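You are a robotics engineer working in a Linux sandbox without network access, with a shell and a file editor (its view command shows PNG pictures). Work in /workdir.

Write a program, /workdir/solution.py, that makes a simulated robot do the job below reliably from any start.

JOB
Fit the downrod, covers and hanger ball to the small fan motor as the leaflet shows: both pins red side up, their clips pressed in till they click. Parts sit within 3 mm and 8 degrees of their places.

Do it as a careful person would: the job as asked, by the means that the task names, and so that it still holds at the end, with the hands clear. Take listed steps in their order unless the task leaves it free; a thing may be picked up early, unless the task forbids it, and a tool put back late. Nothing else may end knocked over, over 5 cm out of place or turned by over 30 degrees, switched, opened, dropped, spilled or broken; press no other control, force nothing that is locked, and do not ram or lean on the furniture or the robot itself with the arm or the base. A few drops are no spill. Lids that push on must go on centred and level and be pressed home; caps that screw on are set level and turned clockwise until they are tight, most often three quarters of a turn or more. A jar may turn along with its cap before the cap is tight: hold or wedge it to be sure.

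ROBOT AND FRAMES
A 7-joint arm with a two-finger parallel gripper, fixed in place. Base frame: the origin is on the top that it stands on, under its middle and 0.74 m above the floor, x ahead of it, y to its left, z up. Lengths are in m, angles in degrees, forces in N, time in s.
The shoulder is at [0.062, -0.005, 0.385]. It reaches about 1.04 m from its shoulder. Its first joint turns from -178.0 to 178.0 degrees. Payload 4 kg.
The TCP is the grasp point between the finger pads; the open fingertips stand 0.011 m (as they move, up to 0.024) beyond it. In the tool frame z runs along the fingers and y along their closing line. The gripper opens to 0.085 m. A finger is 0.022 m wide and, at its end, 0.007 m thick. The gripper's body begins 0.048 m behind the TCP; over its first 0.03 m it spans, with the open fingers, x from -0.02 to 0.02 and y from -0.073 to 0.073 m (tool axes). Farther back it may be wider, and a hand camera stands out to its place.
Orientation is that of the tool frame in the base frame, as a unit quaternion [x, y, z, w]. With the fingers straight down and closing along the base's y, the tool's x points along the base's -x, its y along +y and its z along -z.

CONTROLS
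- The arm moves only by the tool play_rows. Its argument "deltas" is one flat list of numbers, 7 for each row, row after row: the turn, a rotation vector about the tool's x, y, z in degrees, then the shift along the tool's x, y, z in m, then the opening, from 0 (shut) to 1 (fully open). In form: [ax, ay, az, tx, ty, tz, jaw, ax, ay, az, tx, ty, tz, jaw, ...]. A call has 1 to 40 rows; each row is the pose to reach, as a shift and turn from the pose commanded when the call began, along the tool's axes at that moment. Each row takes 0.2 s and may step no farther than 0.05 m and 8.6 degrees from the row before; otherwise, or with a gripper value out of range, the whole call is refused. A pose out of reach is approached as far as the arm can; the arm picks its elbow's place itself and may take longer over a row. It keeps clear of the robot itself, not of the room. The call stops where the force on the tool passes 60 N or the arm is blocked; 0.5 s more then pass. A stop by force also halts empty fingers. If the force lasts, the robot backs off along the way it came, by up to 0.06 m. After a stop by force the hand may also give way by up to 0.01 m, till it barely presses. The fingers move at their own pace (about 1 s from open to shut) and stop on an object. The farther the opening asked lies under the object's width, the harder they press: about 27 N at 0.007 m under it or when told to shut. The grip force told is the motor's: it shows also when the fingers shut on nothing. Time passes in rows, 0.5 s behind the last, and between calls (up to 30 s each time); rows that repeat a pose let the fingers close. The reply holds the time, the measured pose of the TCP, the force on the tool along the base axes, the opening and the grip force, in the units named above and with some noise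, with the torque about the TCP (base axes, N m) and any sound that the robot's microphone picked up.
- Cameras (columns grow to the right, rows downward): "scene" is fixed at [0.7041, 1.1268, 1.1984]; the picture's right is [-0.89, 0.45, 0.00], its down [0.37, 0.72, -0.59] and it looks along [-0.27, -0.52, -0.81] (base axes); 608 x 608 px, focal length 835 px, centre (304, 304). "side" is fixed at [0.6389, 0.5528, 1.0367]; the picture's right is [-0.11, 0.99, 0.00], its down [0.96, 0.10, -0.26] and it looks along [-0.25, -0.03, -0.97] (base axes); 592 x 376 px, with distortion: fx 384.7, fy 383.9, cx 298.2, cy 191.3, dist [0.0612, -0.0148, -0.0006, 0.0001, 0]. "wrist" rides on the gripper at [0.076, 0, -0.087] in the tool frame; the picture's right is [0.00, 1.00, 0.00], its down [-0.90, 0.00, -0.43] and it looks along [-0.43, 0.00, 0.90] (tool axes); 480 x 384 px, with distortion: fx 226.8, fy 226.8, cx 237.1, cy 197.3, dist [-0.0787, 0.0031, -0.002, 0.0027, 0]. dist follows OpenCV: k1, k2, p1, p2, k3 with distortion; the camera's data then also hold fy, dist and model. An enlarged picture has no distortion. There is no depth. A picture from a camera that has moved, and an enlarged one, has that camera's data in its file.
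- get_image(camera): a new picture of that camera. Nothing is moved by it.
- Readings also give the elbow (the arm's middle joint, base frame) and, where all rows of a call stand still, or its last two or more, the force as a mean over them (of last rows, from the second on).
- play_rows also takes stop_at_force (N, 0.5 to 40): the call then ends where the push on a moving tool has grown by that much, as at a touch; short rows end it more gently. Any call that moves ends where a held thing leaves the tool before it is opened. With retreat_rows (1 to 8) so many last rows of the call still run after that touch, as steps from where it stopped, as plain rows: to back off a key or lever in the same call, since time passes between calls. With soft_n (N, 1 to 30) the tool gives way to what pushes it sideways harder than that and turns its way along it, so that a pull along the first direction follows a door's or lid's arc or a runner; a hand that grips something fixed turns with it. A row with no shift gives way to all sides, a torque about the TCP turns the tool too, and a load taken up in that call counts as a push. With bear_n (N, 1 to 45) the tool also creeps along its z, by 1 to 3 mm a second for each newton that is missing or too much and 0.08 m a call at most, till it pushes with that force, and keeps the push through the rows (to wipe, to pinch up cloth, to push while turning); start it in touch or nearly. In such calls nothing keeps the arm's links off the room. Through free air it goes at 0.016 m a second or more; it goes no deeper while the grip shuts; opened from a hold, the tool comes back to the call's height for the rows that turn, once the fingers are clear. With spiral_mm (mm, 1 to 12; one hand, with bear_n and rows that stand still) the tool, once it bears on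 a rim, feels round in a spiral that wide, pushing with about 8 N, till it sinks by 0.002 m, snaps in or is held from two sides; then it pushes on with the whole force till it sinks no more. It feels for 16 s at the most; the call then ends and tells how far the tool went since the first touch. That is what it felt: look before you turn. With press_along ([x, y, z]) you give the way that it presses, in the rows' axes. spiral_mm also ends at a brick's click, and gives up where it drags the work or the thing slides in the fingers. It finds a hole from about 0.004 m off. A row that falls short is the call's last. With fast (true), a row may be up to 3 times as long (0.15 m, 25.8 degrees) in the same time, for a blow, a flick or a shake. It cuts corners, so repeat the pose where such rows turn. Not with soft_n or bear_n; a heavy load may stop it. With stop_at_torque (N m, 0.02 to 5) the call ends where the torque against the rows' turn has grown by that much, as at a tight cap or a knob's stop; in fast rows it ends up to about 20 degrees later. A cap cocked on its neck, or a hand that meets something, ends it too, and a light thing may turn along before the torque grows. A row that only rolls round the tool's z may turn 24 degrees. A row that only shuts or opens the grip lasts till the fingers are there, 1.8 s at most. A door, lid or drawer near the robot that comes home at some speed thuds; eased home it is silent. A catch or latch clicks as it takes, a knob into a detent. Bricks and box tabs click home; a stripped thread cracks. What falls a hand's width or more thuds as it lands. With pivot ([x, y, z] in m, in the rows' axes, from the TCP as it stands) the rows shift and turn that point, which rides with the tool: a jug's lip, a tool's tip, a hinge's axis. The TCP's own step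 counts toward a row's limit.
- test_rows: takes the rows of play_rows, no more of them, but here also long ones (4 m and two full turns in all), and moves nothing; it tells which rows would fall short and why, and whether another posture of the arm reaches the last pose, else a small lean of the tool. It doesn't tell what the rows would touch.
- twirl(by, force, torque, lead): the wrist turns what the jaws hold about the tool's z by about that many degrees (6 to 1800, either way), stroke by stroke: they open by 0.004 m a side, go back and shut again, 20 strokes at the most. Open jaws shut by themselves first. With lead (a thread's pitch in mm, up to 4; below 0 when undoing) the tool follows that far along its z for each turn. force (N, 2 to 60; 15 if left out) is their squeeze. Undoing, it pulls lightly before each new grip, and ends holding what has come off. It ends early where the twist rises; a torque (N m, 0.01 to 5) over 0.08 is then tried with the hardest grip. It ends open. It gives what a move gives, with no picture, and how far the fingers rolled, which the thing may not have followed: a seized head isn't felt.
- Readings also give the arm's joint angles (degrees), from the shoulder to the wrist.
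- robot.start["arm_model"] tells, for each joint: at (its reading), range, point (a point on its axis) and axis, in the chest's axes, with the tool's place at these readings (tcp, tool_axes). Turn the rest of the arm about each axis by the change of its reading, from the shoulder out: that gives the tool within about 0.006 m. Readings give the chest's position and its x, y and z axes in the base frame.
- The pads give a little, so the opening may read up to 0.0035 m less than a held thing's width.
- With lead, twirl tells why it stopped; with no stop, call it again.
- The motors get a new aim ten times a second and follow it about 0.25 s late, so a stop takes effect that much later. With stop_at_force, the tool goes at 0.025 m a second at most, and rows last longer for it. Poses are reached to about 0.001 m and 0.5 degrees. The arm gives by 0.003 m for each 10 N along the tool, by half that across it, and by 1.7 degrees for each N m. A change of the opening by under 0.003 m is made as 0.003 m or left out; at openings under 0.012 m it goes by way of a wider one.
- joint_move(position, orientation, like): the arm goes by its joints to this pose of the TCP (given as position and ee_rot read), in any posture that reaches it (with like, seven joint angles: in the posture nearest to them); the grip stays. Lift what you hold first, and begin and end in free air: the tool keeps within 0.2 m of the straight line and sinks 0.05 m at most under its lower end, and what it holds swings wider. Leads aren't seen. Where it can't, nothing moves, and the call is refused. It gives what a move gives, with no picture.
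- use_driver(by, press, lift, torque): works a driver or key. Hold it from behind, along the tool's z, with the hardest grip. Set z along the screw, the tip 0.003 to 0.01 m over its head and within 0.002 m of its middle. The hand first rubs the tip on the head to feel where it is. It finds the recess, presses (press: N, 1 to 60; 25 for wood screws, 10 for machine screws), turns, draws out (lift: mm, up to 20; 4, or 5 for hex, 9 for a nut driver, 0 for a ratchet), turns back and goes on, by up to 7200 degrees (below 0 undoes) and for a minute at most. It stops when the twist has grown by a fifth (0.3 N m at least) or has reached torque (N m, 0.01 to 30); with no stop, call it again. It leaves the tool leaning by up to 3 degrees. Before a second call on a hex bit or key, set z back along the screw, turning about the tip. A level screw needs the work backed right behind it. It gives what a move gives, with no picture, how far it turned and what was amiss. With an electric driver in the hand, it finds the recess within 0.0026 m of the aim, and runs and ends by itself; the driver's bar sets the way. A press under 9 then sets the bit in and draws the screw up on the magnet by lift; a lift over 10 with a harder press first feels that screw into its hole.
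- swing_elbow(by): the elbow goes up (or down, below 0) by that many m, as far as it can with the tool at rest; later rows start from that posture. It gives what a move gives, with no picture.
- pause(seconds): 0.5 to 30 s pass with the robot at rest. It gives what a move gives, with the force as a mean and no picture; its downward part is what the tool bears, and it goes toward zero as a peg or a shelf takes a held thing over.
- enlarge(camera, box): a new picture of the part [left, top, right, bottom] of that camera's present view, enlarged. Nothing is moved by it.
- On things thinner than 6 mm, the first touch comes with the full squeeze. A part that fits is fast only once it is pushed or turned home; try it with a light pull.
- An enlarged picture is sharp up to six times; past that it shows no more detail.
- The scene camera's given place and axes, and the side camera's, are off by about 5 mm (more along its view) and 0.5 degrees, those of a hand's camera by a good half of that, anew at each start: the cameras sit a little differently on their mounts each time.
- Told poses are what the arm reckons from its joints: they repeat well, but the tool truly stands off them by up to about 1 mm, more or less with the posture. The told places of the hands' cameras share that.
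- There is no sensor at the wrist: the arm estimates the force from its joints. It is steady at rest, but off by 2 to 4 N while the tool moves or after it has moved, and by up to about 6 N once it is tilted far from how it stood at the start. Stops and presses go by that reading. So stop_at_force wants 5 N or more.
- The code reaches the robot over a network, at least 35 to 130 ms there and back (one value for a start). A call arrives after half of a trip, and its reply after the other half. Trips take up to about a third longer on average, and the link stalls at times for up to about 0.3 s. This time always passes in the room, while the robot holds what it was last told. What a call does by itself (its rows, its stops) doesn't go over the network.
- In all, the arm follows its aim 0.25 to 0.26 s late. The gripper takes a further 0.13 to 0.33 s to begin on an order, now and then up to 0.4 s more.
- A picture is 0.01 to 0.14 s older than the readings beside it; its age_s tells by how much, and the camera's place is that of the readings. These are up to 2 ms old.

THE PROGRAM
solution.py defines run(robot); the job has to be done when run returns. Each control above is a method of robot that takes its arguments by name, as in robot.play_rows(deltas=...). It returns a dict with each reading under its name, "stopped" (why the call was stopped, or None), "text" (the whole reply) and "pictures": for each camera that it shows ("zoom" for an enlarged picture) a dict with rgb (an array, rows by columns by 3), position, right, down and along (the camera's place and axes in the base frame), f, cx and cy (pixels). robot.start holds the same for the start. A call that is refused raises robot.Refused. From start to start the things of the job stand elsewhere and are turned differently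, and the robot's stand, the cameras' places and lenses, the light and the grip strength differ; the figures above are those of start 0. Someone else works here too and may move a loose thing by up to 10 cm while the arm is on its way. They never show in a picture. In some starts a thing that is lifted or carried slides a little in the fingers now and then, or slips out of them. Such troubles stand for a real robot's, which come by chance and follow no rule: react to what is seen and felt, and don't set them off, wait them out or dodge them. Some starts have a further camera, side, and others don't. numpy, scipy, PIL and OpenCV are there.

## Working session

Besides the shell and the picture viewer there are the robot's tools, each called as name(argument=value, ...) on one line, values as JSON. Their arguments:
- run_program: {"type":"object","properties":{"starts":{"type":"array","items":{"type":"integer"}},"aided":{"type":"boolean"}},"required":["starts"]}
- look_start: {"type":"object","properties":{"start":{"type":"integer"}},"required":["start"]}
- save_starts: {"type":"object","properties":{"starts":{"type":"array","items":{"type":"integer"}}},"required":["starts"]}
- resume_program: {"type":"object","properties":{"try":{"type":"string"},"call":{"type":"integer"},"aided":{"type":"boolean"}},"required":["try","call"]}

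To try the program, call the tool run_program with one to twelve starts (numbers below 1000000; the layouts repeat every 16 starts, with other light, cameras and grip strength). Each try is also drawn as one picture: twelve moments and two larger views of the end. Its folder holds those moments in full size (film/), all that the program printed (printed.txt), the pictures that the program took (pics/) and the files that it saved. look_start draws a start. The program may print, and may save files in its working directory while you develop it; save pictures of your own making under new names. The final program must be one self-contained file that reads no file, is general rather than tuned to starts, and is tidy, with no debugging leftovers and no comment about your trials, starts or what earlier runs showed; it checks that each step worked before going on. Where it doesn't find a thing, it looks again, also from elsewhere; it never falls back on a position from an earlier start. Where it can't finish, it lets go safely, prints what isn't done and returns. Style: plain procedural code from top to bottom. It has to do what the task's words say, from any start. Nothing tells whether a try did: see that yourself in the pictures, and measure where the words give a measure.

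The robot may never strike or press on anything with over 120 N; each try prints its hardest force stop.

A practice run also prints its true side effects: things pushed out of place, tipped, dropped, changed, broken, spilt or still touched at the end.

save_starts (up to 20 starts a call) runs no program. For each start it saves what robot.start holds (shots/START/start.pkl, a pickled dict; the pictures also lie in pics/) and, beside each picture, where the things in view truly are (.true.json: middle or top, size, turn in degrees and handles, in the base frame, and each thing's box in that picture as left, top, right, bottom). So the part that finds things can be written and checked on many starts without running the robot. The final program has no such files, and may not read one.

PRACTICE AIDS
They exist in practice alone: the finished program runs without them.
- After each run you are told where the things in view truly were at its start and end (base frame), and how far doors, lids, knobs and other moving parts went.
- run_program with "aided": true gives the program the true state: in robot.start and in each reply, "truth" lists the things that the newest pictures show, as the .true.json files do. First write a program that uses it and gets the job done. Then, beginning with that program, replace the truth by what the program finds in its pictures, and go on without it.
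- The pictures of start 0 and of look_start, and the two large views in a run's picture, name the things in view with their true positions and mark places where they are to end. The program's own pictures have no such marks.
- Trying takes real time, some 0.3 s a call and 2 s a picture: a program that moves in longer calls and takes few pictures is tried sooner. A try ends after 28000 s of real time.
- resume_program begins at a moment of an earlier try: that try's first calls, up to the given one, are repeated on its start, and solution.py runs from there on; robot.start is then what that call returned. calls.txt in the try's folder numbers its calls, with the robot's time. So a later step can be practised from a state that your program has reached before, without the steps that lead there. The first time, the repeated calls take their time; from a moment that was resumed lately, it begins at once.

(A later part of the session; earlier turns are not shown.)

```bash
cd /workdir && cat src/c_vision.py
```

```text
# ---------------------------------------------------------------- fitting outlines to pictures

def doubt(body, spread, axes=np.eye(4)):
    """Takes the body's pose as known but for this spread along and about the axes, which are given in its own frame."""
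    R, p = axes[:3, :3], axes[:3, 3]
    motions = np.block([[R, np.radians(np.cross(p, R.T)).T], [np.zeros((3, 3)), R]]) * spread
    body.update(prior=body["T"].copy(), trust=inverse(motions @ motions.T))
    if body["shape"] and body["shape"].get("plain"):
        body["trust"][5, 5] += 100   # nothing shows how it is turned about its axis
    return body


def estimate(T, spread, shape=None, held=False):
    """A pose that fitting may improve. That of a held thing is given in the tool frame."""
    return doubt(dict(T=T.copy(), shape=shape, held=held), spread)


def rely_on(body, slack):
    """Takes the last fit as what is known of the pose from now on, with some slack."""
    body.update(prior=body["T"].copy(), trust=inverse(body["scatter"] + np.diag(np.square(slack))))


def camera_pose(picture):
    T = shift(1000 * np.asarray(picture["position"]))
    axes = np.column_stack([picture["right"], picture["down"], picture["along"]])
    T[:3, :3] = Rotation.from_matrix(axes).as_matrix()
    return T


def make_view(picture, camera):
    """An undistorted picture with all that is needed to project into it."""
    f, cx, cy = picture["f"], picture["cx"] - 0.5, picture["cy"] - 0.5
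    rgb = np.ascontiguousarray(picture["rgb"], np.uint8)
    if picture.get("dist") is not None:
        lens = np.array([[f, 0, cx], [0, picture.get("fy", f), cy], [0, 0, 1]])
        rgb = cv2.undistort(rgb, lens, np.asarray(picture["dist"], float), None,
                            np.array([[f, 0, cx], [0, f, cy], [0, 0, 1]]))
    soft = cv2.GaussianBlur(np.sqrt(rgb.astype(np.float32) + 8), (0, 0), 0.8)
    gx, gy = (cv2.Scharr(soft, -1, i, 1 - i) / 32 for i in (1, 0))
    told = camera_pose(picture)
    return dict(camera=camera, rgb=rgb, gx=gx, gy=gy, f=f, centre=np.array([cx, cy]), told=told,
                grain=max(0.03, 2.5 * float(np.percentile(np.linalg.norm(gx, axis=2), 40))),
                lens=rig["lens"][camera], drift=estimate(rig["drift"], [0.7] * 3 + [0.1] * 3), links=links(rig["joints"], 14),
                tool=told @ inverse(rig["mount"]) if camera == "wrist" else rig["tool"].copy(), width=rig["width"])


def true_tool(view):
    """Where the tool stood; the drift is what the arm's own reckoning is off by."""
    return view["tool"] @ view["drift"]["T"]


def eye_pose(view):
    return (true_tool(view) @ rig["mount"] if view["camera"] == "wrist" else view["told"]) @ view["lens"]["T"]


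def project(view, points):
    local = carry(inverse(eye_pose(view)), points)
    return view["f"] * local[..., :2] / np.maximum(local[..., 2:], 1.0) + view["centre"]


def on_plane(view, pixels, height):
    """Where the rays through these pixels meet a level plane."""
    eye = eye_pose(view)
    flat = (np.asarray(pixels, float) - view["centre"]) / view["f"]
    rays = flat @ eye[:3, :2].T + eye[:3, 2]
    return eye[:3, 3] + rays * (height - eye[2, 3]) / np.minimum(rays[..., 2:], -1e-3)


def in_picture(view, pixels, border=2):
    rows, columns = view["rgb"].shape[:2]
    return np.all((pixels >= border) & (pixels <= np.array([columns, rows]) - 1 - border), axis=-1)


def sample(image, pixels):
    """Bilinear samples at a two-dimensional array of pixels."""
    return cv2.remap(image, pixels.astype(np.float32), None, cv2.INTER_LINEAR)


def placed(body, view):
    return true_tool(view) @ body["T"] if body["held"] else body["T"]


def hidden(points, eye, shape, T):
    """Which points a shape standing at T hides from the eye."""
    back = inverse(T)
    points = carry(back, points)
    sight = carry(back, eye) - points
    rays = unit(sight)
    middle, radius = shape["bound"]
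    nearest = np.sum((middle - points) * rays, axis=1)
    half = np.sqrt(np.maximum(radius ** 2 + nearest ** 2 - np.sum((middle - points) ** 2, axis=1), 0))
    first, last = np.maximum(nearest - half, 0.5), np.minimum(nearest + half, np.linalg.norm(sight, axis=1) - 25)
    meets = np.flatnonzero((half > 0) & (last > first))
    steps = first[meets, None] + (last - first)[meets, None] * np.linspace(0, 1, 70) ** 1.3
    covered = np.zeros(len(points), bool)
    covered[meets] = shape["solid"](points[meets, None] + steps[..., None] * rays[meets, None]).any(axis=1)
    return covered


def in_sight(view, points, bodies):
    """The indices of the points that lie in the picture and that neither the robot nor these bodies hide."""
    eye = eye_pose(view)[:3, 3]
    seen = np.flatnonzero(in_picture(view, project(view, points)))
    if view["camera"] == "scene":
        off_ray = np.cross(unit(points[seen] - eye)[:, None], view["links"] - eye)
        nearer = np.linalg.norm(view["links"] - eye, axis=1) < np.linalg.norm(points[seen] - eye, axis=1)[:, None]
        seen = seen[~np.any(nearer & (np.linalg.norm(off_ray, axis=2) < 50), axis=1)]
        seen = seen[~hidden(points[seen], eye, STAND, np.eye(4))]
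    hand = hand_shape(view["width"] if view["width"] > 3 else -2)   # nothing is made out through a mere slit
    for shape, pose in [(b["shape"], placed(b, view)) for b in bodies] + [(hand, true_tool(view))]:
        seen = seen[~hidden(points[seen], eye, shape, pose)]
    return seen


def outline(view, body, others=()):
    """Points and tangents, in the body's frame, of the edges that the view should show."""
    T = placed(body, view)
    points, tangents = edges_from(body["shape"], carry(inverse(T), eye_pose(view)[:3, 3]))
    seen = in_sight(view, carry(T, points), [body] + [other for other in others if other is not body])
    return points[seen], tangents[seen]


def pixels_and_normals(view, body, points, tangents):
    T = placed(body, view)
    pixels = project(view, carry(T, points))
    along = unit(project(view, carry(T, points + 0.1 * tangents)) - pixels)
    return pixels, along[:, ::-1] * [1, -1]


def pixels_per_mm(view, body):
    return view["f"] / np.linalg.norm(carry(placed(body, view), body["shape"]["bound"][0]) - eye_pose(view)[:3, 3])


def sides(view, body):
    """How many pixels beside the outline its edges lie: a wire has two."""
    half = WIRE / 2 * pixels_per_mm(view, body)
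    return (-half, half) if "wire" in body["shape"] else (0.0,)


def edge_strength(view, pixels, normals, offsets):
    """Contrast across the outline, at these offsets along each normal, in units of the picture's grain."""
    total = 0
    for aside in (-1.2, 0, 1.2):
        spots = (pixels + aside * normals[:, ::-1] * [-1, 1])[:, None] + offsets[:, None] * normals[:, None]
        total = total + sample(view["gx"], spots) * normals[:, :1, None] + sample(view["gy"], spots) * normals[:, 1:, None]
    return np.linalg.norm(total, axis=2) / (3 * view["grain"])


def nearest_edges(view, body, pixels, normals, reach):
    """For each outline point the offset of the likeliest edge within reach, and how clear it is (0 to 1)."""
    offsets, halves = np.arange(-np.ceil(reach) - 1, np.ceil(reach) + 2), sides(view, body)
    strength = np.prod([edge_strength(view, pixels, normals, offsets + h) for h in halves], axis=0) ** (1 / len(halves))
    before, here, after = strength[:, :-2], strength[:, 1:-1], strength[:, 2:]
    clear = np.where((here >= before) & (here > after), here ** 2 / (here ** 2 + 2.5), 0)
    best = np.argmax(clear * here ** 0.3 * np.exp(-(offsets[1:-1] / reach) ** 2), axis=1)
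    a, b, c, clear = (v[np.arange(len(best)), best] for v in (before, here, after, clear))
    return offsets[1:-1][best] + np.clip((c - a) / np.maximum(4 * b - 2 * a - 2 * c, 1e-6), -0.5, 0.5), clear


def support(view, body, others=(), reach=1.6):
    """The share of the body's outline in sight that lies on edges of the picture, and the share that is in sight."""
    points, tangents = outline(view, body, others)
    if len(points) < 12:
        return 0.0, 0.0
    offsets, clear = nearest_edges(view, body, *pixels_and_normals(view, body, points, tangents), reach)
    return float(np.mean(clear * (np.abs(offsets) <= reach))), min(1.0, len(points) / len(body["shape"]["lines"]))


def edge_maps(view):
    """For twelve directions, how clearly an edge crosses each near every pixel."""
    if "maps" not in view:
        xx, xy, yy = (np.sum(view[a] * view[b], axis=2) for a, b in (("gx", "gx"), ("gx", "gy"), ("gy", "gy")))
        energy = xx + yy
        sharp = energy / (energy + 0.6 * cv2.dilate(energy, np.ones((3, 3))) + 5 * view["grain"] ** 2) / (energy + 1e-9)
        view["maps"] = []
        for a in np.arange(12) * np.pi / 12:
            c, s = float(np.cos(a)), float(np.sin(a))
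            along = c * c * xx + 2 * c * s * xy + s * s * yy
            response = 1.6 * sharp * along * (along / (energy + 1e-9)) ** 4
            view["maps"].append(cv2.GaussianBlur(cv2.dilate(response, np.ones((2, 2))), (0, 0), 1.0))
    return view["maps"]


def colour_maps(view):
    """How well every pixel matches each of the parts' colours."""
    if "colours" not in view:
        r, g, b = np.moveaxis(cv2.GaussianBlur(view["rgb"].astype(np.float32) + 4, (0, 0), 0.8), -1, 0)

        def between(value, none, full):
            return np.clip((value - none) / (full - none), 0, 1)

        grey = between(g / b, 1.48, 1.34) * between(r / g, 0.8, 0.9) * between(r / g, 1.25, 1.15)
        black = between(g, 150, 105) * between(g - r, 12, 6) * between(r - b, 40, 25)
        view["colours"] = dict(grey=grey, other=1 - grey, white=grey * between(g, 60, 110), black=black,
                               red=between(r / g, 1.25, 1.7) * between(g / b, 2.0, 1.6),
                               brass=between(g / b, 1.6, 2.1) * between(r / g, 0.95, 1.05))
    return view["colours"]


def patches(part, T, eye):
    """The colours and points by which a part standing at T is known from the eye."""
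    sight = unit(carry(inverse(T), eye))
    return [(colour, carry(T, points)) for colour, points, facing in PAINT[part] if facing is None or sight @ facing > 0.3]


def slide(maps, pixels, reach):
    """The mean of each map at its pixel, for every shift of the pixels by up to reach."""
    side = 2 * reach + 1
    total = np.zeros((side, side), np.float32)
    for image, (u, v) in zip(maps, (np.floor(pixels + 1).astype(int) - reach).tolist()):
        window = image[max(v, 0):max(v + side, 0), max(u, 0):max(u + side, 0)]
        if window.size:
            total[max(-v, 0):max(-v, 0) + window.shape[0], max(-u, 0):max(-u, 0) + window.shape[1]] += window
    return total / max(len(pixels), 1)


def shift_scores(view, body, pixels, normals, reach):
    """How well an outline lies on the edges when shifted by each step up to reach pixels."""
    maps = [edge_maps(view)[k] for k in np.round(np.arctan2(normals[:, 1], normals[:, 0]) / np.pi * 12).astype(int) % 12]
    return np.mean([slide(maps, pixels + half * normals, reach) for half in sides(view, body)], axis=0)


def best_shift(view, body, pixels, normals, reach):
    reach = int(np.ceil(reach))
    score = shift_scores(view, body, pixels, normals, reach)
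    steps = np.arange(-reach, reach + 1) / reach
    row, column = np.unravel_index(np.argmax(score * (1 - 0.1 * (steps ** 2 + steps[:, None] ** 2))), score.shape)
    return np.array([column - reach, row - reach], float)


def solve(matches, unknowns, tolerance):
    """Moves the unknown poses so that the matched outline points fall on their edges."""
    where = {id(u): slice(6 * i, 6 * i + 6) for i, u in enumerate(unknowns)}
    for _ in range(3):
        errors = [inverse(u["prior"]) @ u["T"] for u in unknowns]
        H = block_diag(*[u["trust"] for u in unknowns])
        g = H @ np.concatenate([np.r_[E[:3, 3], turn_vector(E)] for E in errors])
        for view, body, points, normals, targets, clear in matches:
            T = inverse(eye_pose(view)) @ placed(body, view)
            local = carry(T, points)
            flat = local[:, :2] / local[:, 2:]
            miss = np.sum((view["f"] * flat + view["centre"] - targets) * normals, axis=1)
            pull = view["f"] / local[:, 2:] * np.c_[normals, -np.sum(flat * normals, axis=1)]
            J = np.zeros((len(points), len(g)))
            to_tool = inverse(true_tool(view)) @ eye_pose(view)
            drifts = int(body["held"]) - int(view["camera"] == "wrist")
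            for u, way, at in ((body, pull @ T[:3, :3], points), (view["lens"], -pull, local),
                               (view["drift"], drifts * pull @ to_tool[:3, :3].T, carry(to_tool, local))):
                if id(u) in where:
                    J[:, where[id(u)]] = np.c_[way, np.radians(np.cross(at, way))]
            noise = 0.3 ** 2 + (0.1 * pixels_per_mm(view, body)) ** 2
            weight = clear / (1 + (miss / tolerance) ** 2) ** 2 * 16 / (len(points) + 40) / noise
            H += J.T @ (J * weight[:, None])
            g += J.T @ (miss * weight)
        scatter = inverse(H)
        step = -scatter @ g
        for u in unknowns:
            part = where[id(u)]
            u.update(T=u["T"] @ shift(step[part][:3]) @ turn(step[part][3:]), scatter=scatter[part, part])


def fit(pairs, unknowns, search=0.0, others=(), reaches=(9, 6, 4, 2.5, 2)):
    """Fits the unknowns to pairs of a view and a body, after a coarse search over so many mm.

    Returns each pair's support and share in sight."""
    for step, reach in enumerate(([None] if search else []) + list(reaches)):
        if step % 2 == 0 or search and step == 1:
            outlines = [(view, body, *outline(view, body, others)) for view, body in pairs]
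        matches = []
        for view, body, points, tangents in outlines:
            if len(points) >= 12:
                pixels, normals = pixels_and_normals(view, body, points, tangents)
                if reach is None:
                    jump, clear = best_shift(view, body, pixels, normals, search * pixels_per_mm(view, body)), 0.5
                else:
                    offsets, clear = nearest_edges(view, body, pixels, normals, reach)
                    jump = offsets[:, None] * normals
                matches.append((view, body, points, normals, pixels + jump, clear))
        solve(matches, unknowns, 0.7 * (reach or 1e3))
    return np.array([support(view, body, others) for view, body in pairs])
```

```bash
cd /workdir && cat src/d_arm.py
```

```text
# ---------------------------------------------------------------- the arm's postures and clearance

def chain(joints):
    """The tool's pose, and each joint's point and axis, at these joint angles."""
    arm, T = rig["arm"], np.eye(4)
    points, axes = [], []
    for point, axis, change in zip(arm["points"], arm["axes"], joints - arm["at"]):
        points.append(carry(T, point))
        axes.append(T[:3, :3] @ axis)
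        step = turn(axis, change)
        step[:3, 3] = point - step[:3, :3] @ point
        T = T @ step
    return T @ arm["tool"], np.array(points), np.array(axes)


def beyond_range(joints, margin):
    low, high = rig["arm"]["range"].T
    return joints - np.clip(joints, low + margin, high - margin)


def settle(goal, joints, limits=1.0):
    """Joint angles near the given ones that reach the goal, elbow up and off the joints' ends; None if there are none."""
    for _ in range(40):
        T, points, axes = chain(joints)
        miss = np.r_[T[:3, 3] - goal[:3, 3], 5 * turn_vector(T @ inverse(goal))]
        over = beyond_range(joints, np.array([25, 3, 25, 6, 25, 10, 25]))
        J = np.vstack([np.radians(np.cross(axes, T[:3, 3] - points)).T, 5 * axes.T,
                       0.02 * np.eye(7)[2], 0.1 * limits * np.diag(over != 0), 0.03 * np.eye(7)])
        step = np.linalg.lstsq(J, -np.r_[miss, 0.02 * joints[2], 0.1 * limits * over, np.zeros(7)], rcond=None)[0]
        joints = joints + step * min(1.0, 20 / (np.abs(step).max() + 1e-9))
        if np.abs(step).max() < 0.3:
            break
    return joints if np.linalg.norm(miss) < 4 and not (limits and beyond_range(joints, 2.5).any()) else None


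def stretch(T):
    """How far the wrist is from the shoulder with the tool at T."""
    return float(np.linalg.norm(carry(T, rig["arm"]["wrist"]) - rig["arm"]["points"][1]))


def in_reach(T, spare=6.0):
    return 0.37 * rig["arm"]["span"] < stretch(T) < rig["arm"]["span"] - spare


def postures(goal, near):
    """The postures that reach the goal, the easiest first."""
    if not in_reach(goal, 2.0):
        return []
    outward = heading(carry(goal, rig["arm"]["wrist"]) - rig["arm"]["points"][0])
    plain = settle(goal, np.array([outward, 40, 0, 80, 5, 50, wrapped(heading(goal[:3, 0]) - outward)]), limits=0)
    if plain is None:
        return []
    found = []
    for seed in (wrapped(plain), wrapped(plain * [1, 1, 1, 1, 1, -1, 1] + [0, 0, 0, 0, 180, 0, 180])):
        others = [seed - 360 * np.sign(seed[k]) * np.eye(7)[k] for k in (4, 6) if abs(seed[k]) > 150]
        found += [q for q in (settle(goal, s) for s in [seed] + others) if q is not None and arm_clearance(q) > 0]
    return sorted(found, key=lambda q: 2 * abs(q[2]) + 0.4 * abs(q[4]) + 0.6 * np.abs(q - near).max())


def kit():
    return things["board"]["T"]


def room_clearance(points):
    """How far points of the kit frame are from the leaflet, the wiring boxes beside the board and the wall."""
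    x, y, z = points.T
    leaflet = np.max([np.abs(x) - 265, z - 270, 0.87 * (140 - y) + 0.5 * z], axis=0)
    return np.min([leaflet, np.max([405 - x, 40 - y, z - 45], axis=0), 470 - y], axis=0)


def clearance(points, without=()):
    """The least distance from these points to what stands on the table."""
    if "motor" not in things:
        return float(points[:, 2].min() - 240)
    least = min(room_clearance(carry(inverse(kit()), points)).min(), STAND["distance"](points).min())
    if "table" not in without:
        least = min(least, points[:, 2].min())
    for name, thing in things.items():
        if name not in without and not thing["held"] and not thing.get("lost"):
            middle, radius = thing["shape"]["bound"]
            near = points[np.linalg.norm(points - carry(thing["T"], middle), axis=1) < radius + max(least, 0)]
            if len(near):
                least = min(least, thing["shape"]["distance"](carry(inverse(thing["T"]), near)).min())
    return float(least)


def links(joints, count):
    """Points along the middle of the upper arm, the forearm and the wrist."""
    T, points, _ = chain(joints)
    corners = [points[1], points[3], points[5], carry(T, [0, 0, -180])]
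    return np.vstack([np.linspace(a, b, count) for a, b in zip(corners, corners[1:])])


def arm_clearance(joints):
    return clearance(links(joints, 6)) - 50


def hand_points(width):
    """Points all over the hand and what it holds, in the tool frame."""
    load = [carry(t["T"], t["shape"]["skin"]) for t in things.values() if t["held"]]
    return np.vstack([hand_shape(width)["skin"]] + load)


# ---------------------------------------------------------------- moving

def take_reading(reply):
    T = shift(1000 * np.asarray(reply["position"]))
    T[:3, :3] = Rotation.from_quat(reply["ee_rot"]).as_matrix()
    rig.update(tool=T, width=1000 * reply["width"], joints=np.array(reply["joint angles"], float),
               force=np.array(reply["force"], float), still=False)
    rig["heard"] = rig.get("heard", "") + str(reply.get("heard") or "")
    return reply


def set_up(robot):
    start, model = robot.start, robot.start["arm_model"]
    things.clear()
    rig.clear()
    take_reading(start)
    chest = shift(1000 * np.asarray(start["chest position"]))
    chest[:3, :3] = np.transpose(start["chest axes"])
    tool = shift(1000 * np.asarray(model["tcp"]))
    tool[:3, :3] = Rotation.from_matrix(np.transpose(model["tool_axes"])).as_matrix()
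    tool = chest @ tool
    points = carry(chest, 1000 * np.asarray(model["point"]))
    rig["arm"] = dict(points=points, axes=unit(np.asarray(model["axis"]) @ chest[:3, :3].T), tool=tool,
                      at=np.array(model["at"]), range=np.array(model["range"], float), wrist=carry(inverse(tool), points[5]),
                      span=np.linalg.norm(points[3] - points[1]) + np.linalg.norm(points[5] - points[3]))
    rig["arm"]["range"][1, 0] = -6.0   # farther back the upper arm comes near the pole
    rig.update(robot=robot, aim=tool.copy(), opening=FULL_OPENING, drift=np.eye(4), still=True,
               cameras=start["pictures"], mount=inverse(tool) @ camera_pose(start["pictures"]["wrist"]),
               lens=dict(wrist=estimate(np.eye(4), [3, 3, 4, 0.3, 0.3, 0.3]),
                         scene=estimate(np.eye(4), [5, 5, 10, 0.5, 0.5, 0.5])))


def held():
    return next((name for name, thing in things.items() if thing["held"]), None)


def check_grip(reply):
    """Notices when the held part is no longer between the fingers."""
    name = held()
    if name and ("left the tool" in str(reply["stopped"]) or rig["width"] < max(0.5, things[name]["gripped"] - 4)):
        things[name].update(T=rig["tool"] @ things[name]["T"], held=False, lost=True)
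        raise Trouble(f"the {name} slipped out of the fingers")


def steps_through(poses, pace):
    """Steps of pace mm that lead from the first pose straight through the others."""
    steps = []
    for last, goal in zip(poses, poses[1:]):
        D = inverse(last) @ goal
        count = int(max(np.linalg.norm(D[:3, 3]) / pace, np.linalg.norm(turn_vector(D)) / min(7.0, 2 * pace))) + 1
        steps += [last @ shift(D[:3, 3] * k / count) @ turn(turn_vector(D), k / count) for k in range(1, count + 1)]
    return steps


def rows_of(poses):
    offsets = [inverse(rig["aim"]) @ T for T in poses]
    return [float(v) for D in offsets for v in (*turn_vector(D), *D[:3, 3] / 1000, rig["opening"] / FULL_OPENING)]


def glide(*goals, pace=25.0, dwell=0, **how):
    """Moves in straight lines through the goals. Returns why the move stopped early, or None."""
    steps = steps_through([rig["aim"], *goals], pace) + [goals[-1]] * dwell
    for first in range(0, len(steps), 40):
        poses = steps[first:first + 40]
        reply = take_reading(rig["robot"].play_rows(deltas=rows_of(poses), **how))
        distance, angle = apart(rig["tool"], poses[-1])
        stopped = reply["stopped"] or ("it fell short" if distance > 20 or angle > 6 else None)
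        rig["aim"] = (rig["tool"] if stopped or "bear_n" in how else poses[-1]).copy()
        check_grip(reply)
        if stopped:
            return stopped
    return None


def set_jaws(opening):
    """Orders an opening for the empty hand and waits for the fingers."""
    before, rig["opening"] = rig["width"], opening
    if abs(before - opening) > 1:
        glide(rig["aim"])
    for _ in range(3):
        if opening > before + 2 and abs(rig["width"] - opening) > 1.5:
            glide(rig["aim"], dwell=2)


def raised(T, height):
    """T lifted by so much, and drawn in or pushed out as far as the arm's reach asks."""
    T = shift(0, 0, height) @ T
    outward = unit((carry(T, rig["arm"]["wrist"]) - rig["arm"]["points"][1]) * [1, 1, 0])
    for _ in range(20 if height else 0):
        if not in_reach(T):
            T = shift(outward * (5 if stretch(T) < 0.6 * rig["arm"]["span"] else -5)) @ T
    return T


def joint_path(first, last, step):
    return np.linspace(first, last, int(np.abs(last - first).max() / step) + 4)


def swing_is_clear(first, last, points):
    """Whether turning all joints evenly from one posture to the other keeps clear and near the straight line."""
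    path = joint_path(first, last, 3)
    poses = [chain(q)[0] for q in path]
    track = np.array([T[:3, 3] for T in poses])
    line = np.linspace(track[0], track[-1], 20)
    if np.linalg.norm(track[:, None] - line, axis=2).min(axis=1).max() > 170:
        return False
    if track[:, 2].min() < min(track[0, 2], track[-1, 2]) - 40:
        return False
    if np.ptp(track[:, :2], axis=0).max() > 80 and min(carry(T, points)[:, 2].min() for T in poses) < OVER_LOOSE_PARTS:
        return False
    arm_room = min(0.0, arm_clearance(first) - 1)
    for T, q in zip(poses, path):
        from_ends = min(sum(apart(T, end)) for end in (poses[0], poses[-1]))
        if clearance(carry(T, points)) < min(18, 8 + from_ends / 5) or arm_clearance(q) < arm_room:
            return False
    return True


def climb(T, joints, level, points):
    """Poses from T up to this level, the hand getting more upright if it has to, and the last posture; None if barred."""
    height = level - T[2, 3]
    if height <= 0:
        return [T], joints
    room, erect = min(3.0, clearance(carry(T, points)) - 0.5), turn_vector(aligning(T[:3, 2], -Z))
    for share in (0, 0.4, 0.8):
        poses = [T, raised(T, min(40.0, 0.4 * height)), raised(turned_about(T, T[:3, 3], turn(erect, share)), height)]
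        end = settle_near(poses[-1], joints)
        if end is not None and not beyond_range(end, 2).any() and all(
                clearance(carry(step, points)) > room for step in steps_through(poses, 15)):
            return poses, end
    return None


def routes(goal):
    """Ways to the goal: the poses to rise through, the postures to swing through and the poses to come down through."""
    points, ends, climbs = hand_points(rig["width"]), postures(goal, rig["joints"]), {}
    for rank, hops in sorted(product(range(len(ends)), (1, 2, 3)), key=lambda pair: 1.5 * pair[0] + pair[1]):
        for level in (0, *range(130, 431, 30)):
            for T, joints in (rig["aim"], rig["joints"]), (goal, ends[rank]):
                if (level, *joints) not in climbs:
                    climbs[level, *joints] = climb(T, joints, level, points)
            up, down = climbs[level, *rig["joints"]], climbs[level, *ends[rank]]
            stops = np.linspace(up[1], down[1], hops + 1) if up and down else []
            if len(stops) and all(swing_is_clear(p, q, points) for p, q in zip(stops, stops[1:])):
                yield up[0][1:], [(chain(q)[0], q) for q in stops[1:-1]] + [(down[0][-1], down[1])], down[0][-2::-1]
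                break


def settle_near(goal, joints):
    """The posture in which a short straight move from these joint angles ends."""
    for _ in range(14):
        T, points, axes = chain(joints)
        miss, over = np.r_[T[:3, 3] - goal[:3, 3], 5 * turn_vector(T @ inverse(goal))], beyond_range(joints, 4)
        J = np.vstack([np.radians(np.cross(axes, T[:3, 3] - points)).T, 5 * axes.T, np.diag(over != 0), 0.3 * np.eye(7)])
        step = np.linalg.lstsq(J, -np.r_[miss, over, np.zeros(7)], rcond=None)[0]
        joints = joints + step * min(1.0, 12 / (np.abs(step).max() + 1e-9))
    return joints if np.linalg.norm(miss) < 5 else None


def swing(T, joints):
    """Turns the joints to this pose and posture; if that is refused, goes by rows or in halves. Returns whether the arm could."""
    robot = rig["robot"]
    try:
        reply = take_reading(robot.joint_move(position=(T[:3, 3] / 1000).tolist(), like=joints.tolist(),
                                              orientation=Rotation.from_matrix(T[:3, :3]).as_quat().tolist()))
        rig["aim"] = T.copy() if apart(rig["tool"], T)[0] < 5 else rig["tool"].copy()
        check_grip(reply)
        stopped = reply["stopped"]
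    except robot.Refused:
        poses = [chain(q)[0] for q in joint_path(rig["joints"], joints, 12)[1:-1]] + [T]
        if "fall short" in robot.test_rows(deltas=rows_of(poses))["text"]:
            half, before = (joints - rig["joints"]) / 2, rig["joints"]
            if np.abs(half).max() < 30 or not swing(chain(before + half)[0], before + half):
                return False
            return np.abs(before + half - rig["joints"]).max() < 25 and swing(T, joints)
        stopped = glide(*poses)
    rig["drift"] = np.eye(4)
    if stopped:
        raise Trouble("the arm was stopped on its way")
    return True


def stand_tall():
    """Lifts the hand high and turns it upright. Returns whether that changed anything."""
    points = hand_points(rig["width"])
    up = climb(rig["aim"], rig["joints"], 350, points)
    if up is None:
        return False
    top = up[0][-1]
    upright = raised(turned_about(top, top[:3, 3], aligning(top[:3, 2], -Z)), 20)
    if sum(apart(upright, rig["aim"])) < 30 or any(clearance(carry(T, points)) < 15 for T in steps_through([top, upright], 15)):
        return False
    glide(*up[0][1:], upright)
    return True


def travel(goal):
    """Goes to the goal over everything that stands on the table; where there is no way, from higher up."""
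    for _ in range(6):
        start = rig["aim"]
        for up, hops, down in routes(goal):
            if up:
                glide(*up)
            if all(swing(T, joints) for T, joints in hops):
                if down:
                    glide(*down)
                if apart(goal, rig["tool"])[0] < 6:
                    return
            if rig["aim"] is not start:
                break
        else:
            if not stand_tall():
                break
    raise Trouble("the arm found no clear way")


# ---------------------------------------------------------------- taking pictures

def come_to_rest():
    if not rig["still"]:
        check_grip(take_reading(rig["robot"].pause(seconds=0.6)))
        rig["still"] = True


def snapshot(camera):
    come_to_rest()
    return make_view(rig["robot"].get_image(camera=camera)["pictures"][camera], camera)


def enlargement(camera, box):
    come_to_rest()
    return rig["robot"].enlarge(camera=camera, box=[int(v) for v in np.round(box)])["pictures"]["zoom"]


def close_up(camera, point, size):
    """An enlarged view that takes in about size mm around a point."""
    come_to_rest()
    whole = rig["cameras"][camera]
    told = rig["tool"] @ rig["mount"] if camera == "wrist" else camera_pose(whole)
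    local = carry(inverse(told @ rig["lens"][camera]["T"]), point)
    flat = np.clip(local[:2] / max(local[2], 1.0), -1.3, 1.3)
    bend = whole["dist"][0] if whole.get("dist") is not None else 0.0
    frame = np.array(whole["rgb"].shape[1::-1], float)
    half = frame / 2 * np.clip(size * whole["f"] / max(local[2], 1.0) / frame[1], 1 / 6, 0.9)
    middle = np.clip(whole["f"] * flat * (1 + bend * flat @ flat) + [whole["cx"], whole["cy"]], half, frame - half)
    view = make_view(enlargement(camera, np.r_[middle - half, middle + half]), camera)
    if camera == "wrist":
        rig["tool"] = view["tool"].copy()
    return view


def mosaic():
    """One sharp view of all that the wrist camera sees beyond the fingers, put together from four enlargements."""
    frame = np.tile(rig["cameras"]["wrist"]["rgb"].shape[1::-1], 2)
    pictures = [enlargement("wrist", frame * [u, v, u + 0.37, v + 0.37]) for u in (0.15, 0.48) for v in (0, 0.33)]
    f = pictures[0]["f"]
    starts = np.array([(-p["cx"] * f / p["f"], -p["cy"] * f / p["f"]) for p in pictures])
    ends = starts + [frame[:2] * f / p["f"] for p in pictures]
    corner = np.sort(starts, axis=0)[1]
    size = tuple((np.sort(ends, axis=0)[-2] - corner).astype(int).tolist())
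    total, weights = 0.0, 0.0
    for picture, start in zip(pictures, starts):
        k, rgb = f / picture["f"], np.ascontiguousarray(picture["rgb"])
        into = np.c_[k * np.eye(2), start - corner + (k - 1) / 2]
        ramps = [np.minimum(np.arange(n), np.arange(n)[::-1]).clip(0, 25) ** 2 + 1.0 for n in rgb.shape[:2]]
        weight = cv2.warpAffine(np.outer(*ramps).astype(np.float32), into, size)[..., None] + 1e-6
        total = total + weight * cv2.warpAffine(rgb, into, size, borderMode=cv2.BORDER_REPLICATE)
        weights = weights + weight
    return make_view(dict(pictures[0], rgb=total / weights + 0.5, cx=-corner[0], cy=-corner[1]), "wrist")


def looking_at(point, azimuth, lean, distance):
    """The tool's pose that puts the point in the middle of the wrist picture."""
    return shift(point) @ hand_turn(azimuth, lean) @ shift(-carry(rig["mount"], [0, 0, distance]))


def can_stand(T, room, width=None, without=()):
    points = carry(T, hand_points(rig["width"] if width is None else width))
    return in_reach(T) and clearance(points, without) > room and bool(postures(T, rig["joints"]))


def look_from(point, azimuth, lean, distance):
    """Brings the wrist camera to look at the point, as nearly from the given side as the arm and the room allow."""
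    options = [(abs(a) / 3 + abs(b) + c / 3, a, b, c) for a in range(-180, 180, 15)
               for b in range(-50, 41, 10) for c in (0, 30, 70, 120, 180) if abs(lean + b) <= 56]
    poses = (looking_at(point, azimuth + a, lean + b, distance + c) for _, a, b, c in sorted(options))
    for T in islice((T for T in poses if can_stand(T, 22)), 0, 60, 20):
        with suppress(Trouble):
            return travel(T)
    raise Trouble("the camera can't be brought there")
```

```bash
cd /workdir && cat src/e_plan.py src/f_kit.py
```

```text
# ---------------------------------------------------------------- choosing grips

# How a part may rest on a level top, as turns about its y: first as it is needed, then ever farther from that.
TILTS = dict(rod=(0, 90), pin=(-6.6, 90), clip=(0, 90, -90), cover=(0, 96.5), ring=(0,), canopy=(0, 51, 180), ball=(0, 103, 180))


def kind(name):
    return name.split()[-1]


def grounded(part, T):
    """The part turned as T turns it, with its middle over the origin and its lowest point level with that."""
    middle = carry(T, SHAPES[part]["bound"][0])
    return shift(-middle[0], -middle[1], -carry(T, SHAPES[part]["skin"])[:, 2].min()) @ T


def rests(part):
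    return [grounded(part, turn(Y, tilt)) for tilt in TILTS[part]]


def grip(rotation, point, across, depth, width, opening, cost=0.0, makeshift=False):
    """A way to hold a part: the point, in the part's frame, lies so far across the pads and so deep between them.

    A makeshift grip only serves to bring the part to a better place."""
    pinch = np.array([across, 0, fingertip(width) - depth])
    return dict(T=shift(point) @ rotation @ shift(-pinch), pinch=pinch, width=width, opening=opening, cost=cost, makeshift=makeshift)


def present_grip(name):
    """The grip in which the held part is seen to be."""
    return dict(things[name]["way"], T=inverse(things[name]["T"]), slack=1.0)


def pin_grips():
    """By two sides of the head, the pads ending flush with it; by the head's ends, over the shank; or by the shank."""
    ways = []
    for roll, side in product((0, 90, 180, 270), (1, -1)):
        for lean, depth, skew in product((-45, -35, -25, -12, 0, 10, 18, 25, 35, 50), (3, 1.5, 0, -1.5), (0, -25, 25)):
            flush = 11 - (5 - depth * np.sin(np.radians(lean))) / np.cos(np.radians(lean))
            ways.append(grip(turn(X, roll) @ hand_turn(90 - 90 * side + skew, side * lean), (5.5, 0, 0), -side * flush * (lean >= 0),
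                             depth, (14 if roll % 180 else 12) + abs(skew) / 11, 24 + abs(skew) / 8,
                             abs(lean) / 4 - 4 * depth + 5 * abs(skew), skew != 0))
        for lean, across in product((15, 25, 35, 45, 55, 65), (-6, -1, 1, 6)):
            ways.append(grip(turn(X, roll + (90 - lean if roll % 180 else lean)) @ hand_turn(90 * side), (5.5, 0, 0), across,
                             -4.3 if lean == 45 else -3.7, 11, 22, 20 + abs(lean - 40) / 2 + abs(across), True))
        for lean, low in product((-35, -45, -55), (-2.5, -1.5)):
            ways.append(grip(turn(X, roll) @ hand_turn(90 - 90 * side, side * lean), carry(turn(X, roll), (-21, 0, low)),
                             -11 * side, 0, 6, 20, 60 + low))
    return ways


def clip_grips():
    """By the faces of the loop, with a corner of the pads, from the side to which it bulges."""
    ways = []
    for side, lean, y, z in product((1, -1), (0, 12, 25, 32, 40), (-6, -2, 1, 2.5, 3.5, 4.5, 5.5), (27, 29, 31, 32.5, 34)):
        way = grip(hand_turn(90 * side, side * lean), (0, y, z), -11 * side, 0, WIRE, 13)
        across, _, along = carry(inverse(way["T"]), SHAPES["clip"]["lines"][:, :3]).T
        ways.append(dict(way, cost=40 - np.sum((np.abs(across) < 11) & (along < fingertip(WIRE)))))
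    return ways


def grips(part):
    """The ways to hold a part, the best first."""
    around, steep, across = range(0, 360, 15), (-55, -45, -35, 35, 45), (-115, -90, -65, 65, 90, 115)
    if part == "rod":
        ways = [grip(hand_turn(a, lean), (0, 0, 136), 0, 12, 21.3, 40, abs(lean) + abs(wrapped(a, 180)) / 3)
                for a in around for lean in (0, -12, -24)]
        ways += [grip(hand_turn(a, lean), (0, 0, 128), 0, 1.5, 21.3, 36, 90) for a in range(0, 360, 5) for lean in steep]
        ways += [grip(hand_turn(a, lean), (0, 0, 76), 0, 3, 21.3, 36, 150, True) for a in range(0, 360, 10) for lean in across]
    elif part == "ball":
        ways = [grip(hand_turn(a, lean), (0, 0, 41), 0, 11, 32, 50, abs(lean)) for a in around for lean in (0, -12, -24)]
        ways += [grip(hand_turn(a, lean), (0, 0, 39), 0, 6, 32, 50, 40 + abs(lean)) for a in around for lean in steep]
        ways += [grip(hand_turn(a, lean), (0, 0, 17), 0, 4, 45.5, 64, 200, True) for a in around for lean in (-135, -145, 135, 145)]
        ways += [grip(hand_turn(a, lean), (0, 0, 33), 0, 5, 32, 50, 150, True) for a in around for lean in across]
    elif part == "cover":
        ways = [grip(hand_turn(a, lean), (0, 0, 74.5), -4, 8, 36, 56, abs(lean + 42)) for a in around for lean in (-42, -50)]
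        ways += [grip(hand_turn(a, lean), (0, 0, 75), 0, 5, 36, 56, 150, True) for a in around for lean in across]
    elif part == "ring":
        ways = [grip(hand_turn(a, lean), (0, 0, 2), -10.5, 0.5, 58, 76, abs(lean + 44)) for a in around for lean in (-44, -52)]
    elif part == "canopy":
        ways = [grip(turn(Z, a) @ turn(Y, 16) @ hand_turn(side, lean), carry(turn(Z, a), (56.5, 0, 45)), 0, 7, 3.8, 20, abs(lean))
                for a in around for side in (90, 270) for lean in (0, -15)]
    elif part == "clip":
        ways = clip_grips()
    else:
        ways = pin_grips()
    return sorted(ways, key=lambda way: way["cost"])


def hand_room(T, width, without):
    return clearance(carry(T, hand_shape(width)["skin"]), without)


def points_down(T):
    return T[2, 2] < -0.45


def above(T, height):
    """The tool's pose from which it comes down on T in the plane of its pads."""
    return shift(height * unit(Z - T[2, 1] * T[:3, 1])) @ T


def awkwardness(T):
    found = postures(T, rig["joints"])
    return min((abs(q[2]) + 0.15 * abs(q[4]) + 0.15 * abs(q[6]) + 2 * max(0, 25 - q[3]) + np.abs(beyond_range(q, 15)).sum()
                for q in found), default=np.inf)


def cost_of_taking(name, way, T, margin=0.0):
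    """How awkward it is for the open hand to come down on the part at T; infinite if it can't."""
    clear = (points_down(T) and in_reach(T, 6 + 3 * margin) and in_reach(above(T, 45), 6 + 3 * margin)
             and min(hand_room(T, w, [name]) for w in (way["width"], way["opening"])) > 1.0 + margin
             and hand_room(T, way["opening"], [name, "board"]) > 2.5 + margin
             and all(hand_room(above(T, h), way["opening"], [name]) > 4 + margin for h in (15, 30, 50, 80, 120, 170)))
    return way["cost"] + max(awkwardness(T), awkwardness(above(T, 45))) if clear else np.inf


def cheapest(options, cost, tries):
    """The first few options whose cost is finite, as pairs of cost and option, the cheapest first."""
    rated = ((c, option) for option in options if np.isfinite(c := cost(option)))
    return sorted(islice(rated, tries), key=lambda pair: pair[0])


def cost_of_fitting(name, way, goal, known):
    """How awkward it is to bring the part through the goal's poses with this grip; infinite if it can't be done."""
    tools, slack = [pose @ way["T"] for pose in goal["poses"]], way.get("slack", 0.0)
    key = tuple(np.round(tools[0].ravel(), 2))
    if key not in known:
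        clear = not way["makeshift"] and all(points_down(T) and in_reach(T, 6 - 3 * slack) for T in tools)
        clear = clear and all(hand_room(T, way["width"], [name]) > 0.6 - slack for T in tools)
        clear = clear and hand_room(tools[0], way["width"] + 3.5, [name]) > -0.7 - slack
        known[key] = max(awkwardness(T) for T in tools) if clear else np.inf
    return goal["cost"] + known[key]


def is_vacant(name, T):
    """Whether nothing else is known to be where this part would be."""
    return clearance(carry(T, SHAPES[kind(name)]["bound"][0])[None], [name, "board", "table", "holders"]) > 2


def holder_poses(name):
    """The poses that the part would have in the kit's holders for it, as far as these are empty."""
    poses = dict(rod=[shift(*ROD_HOLDER, BOARD_TOP) @ turn(Z, 25)], clip=[shift(x, y - 2.4, 13.7) for x, y in CLIP_BLOCKS])
    return [kit() @ T for T in poses.get(kind(name), []) if is_vacant(name, kit() @ T)]


def free_spots(name):
    """Open places on the board, in easy reach, the roomiest first."""
    spots = []
    for x, y in product(range(-320, 321, 20), range(-140, 81, 20)):
        spot = carry(kit(), [x, y, BOARD_TOP])
        room = clearance(spot[None] + [0, 0, 12], [name, "board", "table"])
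        far = np.linalg.norm((spot - rig["arm"]["points"][0])[:2]) / rig["arm"]["span"]
        if room > things[name]["shape"]["bound"][1] + 8:
            way_there = np.linalg.norm(spot - pose_of(name)[:3, 3])
            spots.append((min(room, 90) - 300 * max(0, abs(far - 0.72) - 0.1) - 0.05 * way_there, spot))
    apart_spots = []
    for _, spot in sorted(spots, key=lambda pair: -pair[0]):
        if all(np.linalg.norm(spot - other) > 55 for other in apart_spots):
            apart_spots.append(spot)
    return apart_spots


def places(name, rest):
    """For each spot, the poses in which the part may be laid down so. An upright rod or clip goes into its holder."""
    if kind(name) == "clip" and rest[2, 2] > 0.999:
        return [[T, turned_about(T, carry(T, [0, 2.4, 0]), turn(Z, 180))] for T in holder_poses(name)]
    spots = [T[:3, 3] for T in holder_poses(name) if rest[2, 2] > 0.999] + free_spots(name)[:8]
    return [[shift(spot) @ turn(Z, yaw) @ rest for yaw in range(0, 360, 20)] for spot in spots]


def clears_floor(part, rest, way):
    T = rest @ way["T"]
    return points_down(T) and (part == "clip" or carry(T, hand_shape(way["opening"])["skin"])[:, 2].min() > 0.4)


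def plan_taking(name, goals, relay=True):
    """A grip and the goal that it leads to; or, failing that, a grip and a place to lay the part down first.

    A held part keeps its grip. Returns None if there is no plan."""
    part, pose, ways, known = kind(name), pose_of(name), grips(kind(name)), {}

    def best_goal(way):
        return min(((cost_of_fitting(name, way, goal, known), goal) for goal in goals), key=lambda pair: pair[0])

    def taking(at, rest, tries):
        """The grips that can take the part at a pose and then fit it or, given a rest, lay it down so."""
        in_hand = at is pose and things[name]["held"]

        def cost(way):
            if not points_down(at @ way["T"]) or rest is not None and not clears_floor(part, rest, way):
                return np.inf
            onward = best_goal(way)[0] if rest is None else 0.0
            return onward if in_hand or np.isinf(onward) else onward + cost_of_taking(name, way, at @ way["T"])
        return cheapest([present_grip(name)] if in_hand else ways, cost, tries)

    for _, way in taking(pose, None, 24):
        return way, best_goal(way)[1], None
    if not relay or not any(np.isfinite(best_goal(way)[0]) for way in ways):
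        return None
    upright, *fallen = rests(part)[:1 if part in ("rod", "clip") else 2]
    steps = [(upright, None), (grounded(part, pose), upright)]
    for rest, next_rest in steps + [step for T in fallen for step in ((T, upright), (grounded(part, pose), T))]:
        firsts = taking(pose, rest, 40)
        for poses in places(name, rest) if firsts else []:
            plans = []
            for place in poses:
                for cost, (first, way) in cheapest(firsts, lambda f: cost_of_taking(name, f[1], place @ f[1]["T"], -0.8), 1):
                    plans += [(first + cost + onward, way, place) for onward, _ in taking(place, next_rest, 1)]
            if plans:
                _, way, place = min(plans, key=lambda plan: plan[0])
                return way, None, place
    return None


# ---------------------------------------------------------------- finding the kit

def kit_from_colour(views):
    """The pose at which the green board, with the motor standing on it, best matches the views."""
    pitch, axis = 6.0, np.arange(-1250.0, 1251.0, 6.0)
    x, y = np.meshgrid(axis, axis)
    layers = []
    for height in (BOARD_TOP, 45.0):
        green = np.zeros(x.shape, np.float32)
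        for view in views:
            pixels = project(view, np.dstack([x, y, np.full(x.shape, height)]))
            r, g, b = np.moveaxis(sample(view["rgb"], pixels).astype(np.float32) + 3, -1, 0)
            green += np.where((g > 1.12 * r) & (g > 1.18 * b), 1.0, -0.3) * in_picture(view, pixels) * (r + g + b > 15)
        layers.append(np.clip(green, -0.3, 1))
    u, v = np.meshgrid(*[np.arange(-75, 76) * pitch] * 2)
    motor = cv2.filter2D(layers[1], -1, -2 * (np.hypot(u, v) < 98).astype(np.float32))
    best = (-np.inf, None)
    for yaw in range(0, 360, 3):
        outside = SHAPES["board"]["distance"](carry(turn(Z, -yaw), np.dstack([u, v, np.full(u.shape, BOARD_TOP)])))
        pattern = np.where(outside <= 0, np.hypot(u, v) > 150, -1.5 * (outside < 40)).astype(np.float32)
        _, score, _, (column, row) = cv2.minMaxLoc(cv2.filter2D(layers[0], -1, pattern) + motor)
        if score > best[0]:
            best = score, shift(axis[column], axis[row], 0) @ turn(Z, yaw)
    return best[1]


def place_kit(T):
    for name in ("motor", "board", "holders"):
        things[name] = estimate(T, [4, 4, 0.3, 0.03, 0.03, 0.5], SHAPES[name])


def outward(point):
    """The azimuth that points away from the robot."""
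    return heading(point - rig["arm"]["points"][0])


def over(x, y):
    """Brings the wrist camera high over a point of the kit frame, with the fingers out of the way."""
    point = carry(kit(), [x, y, BOARD_TOP])
    look_from(point - 115 * turn(Z, outward(point))[:3, 0], outward(point), -10, 460)
    return point


def find_kit():
    """Finds the board and the motor on it; where the guess is not borne out, looks from further places."""
    views = [snapshot("scene"), snapshot("wrist")]
    for azimuth in (0, 50, -50, 100, -100):
        place_kit(kit_from_colour(views))
        board = doubt(things["board"], [30, 30, 0.3, 0.03, 0.03, 4])
        try:
            over(0, -30)
            views.append(snapshot("wrist"))
            found = fit([(views[-1], board)], [board, rig["lens"]["wrist"]], 40, [things["motor"]])[0, 0]
            if found > 0.5:
                return place_kit(board["T"])
        except Trouble:
            pass
        things.clear()
        travel(turn(Z, azimuth) @ shift(480, 0, 420) @ hand_turn(0, -20))
        views.append(snapshot("wrist"))
    raise Trouble("the kit was not found")


def calibrate():
    """Measures how both cameras really sit, on the coupling and on the fingers."""
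    motor, board, lens = things["motor"], things["board"], rig["lens"]
    coupling, pairs = carry(kit(), [0, 0, 105]), []
    set_jaws(50)
    for azimuth in (-80, 0, 80):
        T = shift(coupling + [0, 0, 80]) @ hand_turn(outward(coupling) + azimuth)
        glide(T) if pairs else travel(T)
        pairs.append((close_up("wrist", coupling, 90), motor))
    unknowns = [motor, lens["wrist"]] + [view["drift"] for view, _ in pairs]
    fit(pairs, unknowns, 15)
    for opening in (50, 14):
        set_jaws(opening)
        view = close_up("wrist", carry(rig["tool"], [6, 0, 0]), max(45, opening + 25))
        pairs.append((view, estimate(np.eye(4), [1] * 6, fingers_shape(view["width"]), held=True)))
    found = fit(pairs, unknowns, 2)
    if found[:, 0].min() < 0.6:
        raise Trouble("the motor's coupling was not recognised")
    place_kit(motor["T"])
    set_jaws(FULL_OPENING)


def calibrate_scene_camera():
    """Measures how the scene camera really stands, on the board and the coupling."""
    lens, motor = rig["lens"]["scene"], things["motor"]
    pairs = [(snapshot("scene"), things["board"])]
    fit(pairs, [lens], 30, [motor])
    pairs.append((close_up("scene", carry(kit(), [0, 0, 105]), 90), motor))
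    fit(pairs, [lens], 8, [motor])
    rely_on(lens, [0.7, 0.7, 1.5, 0.02, 0.02, 0.1])
```

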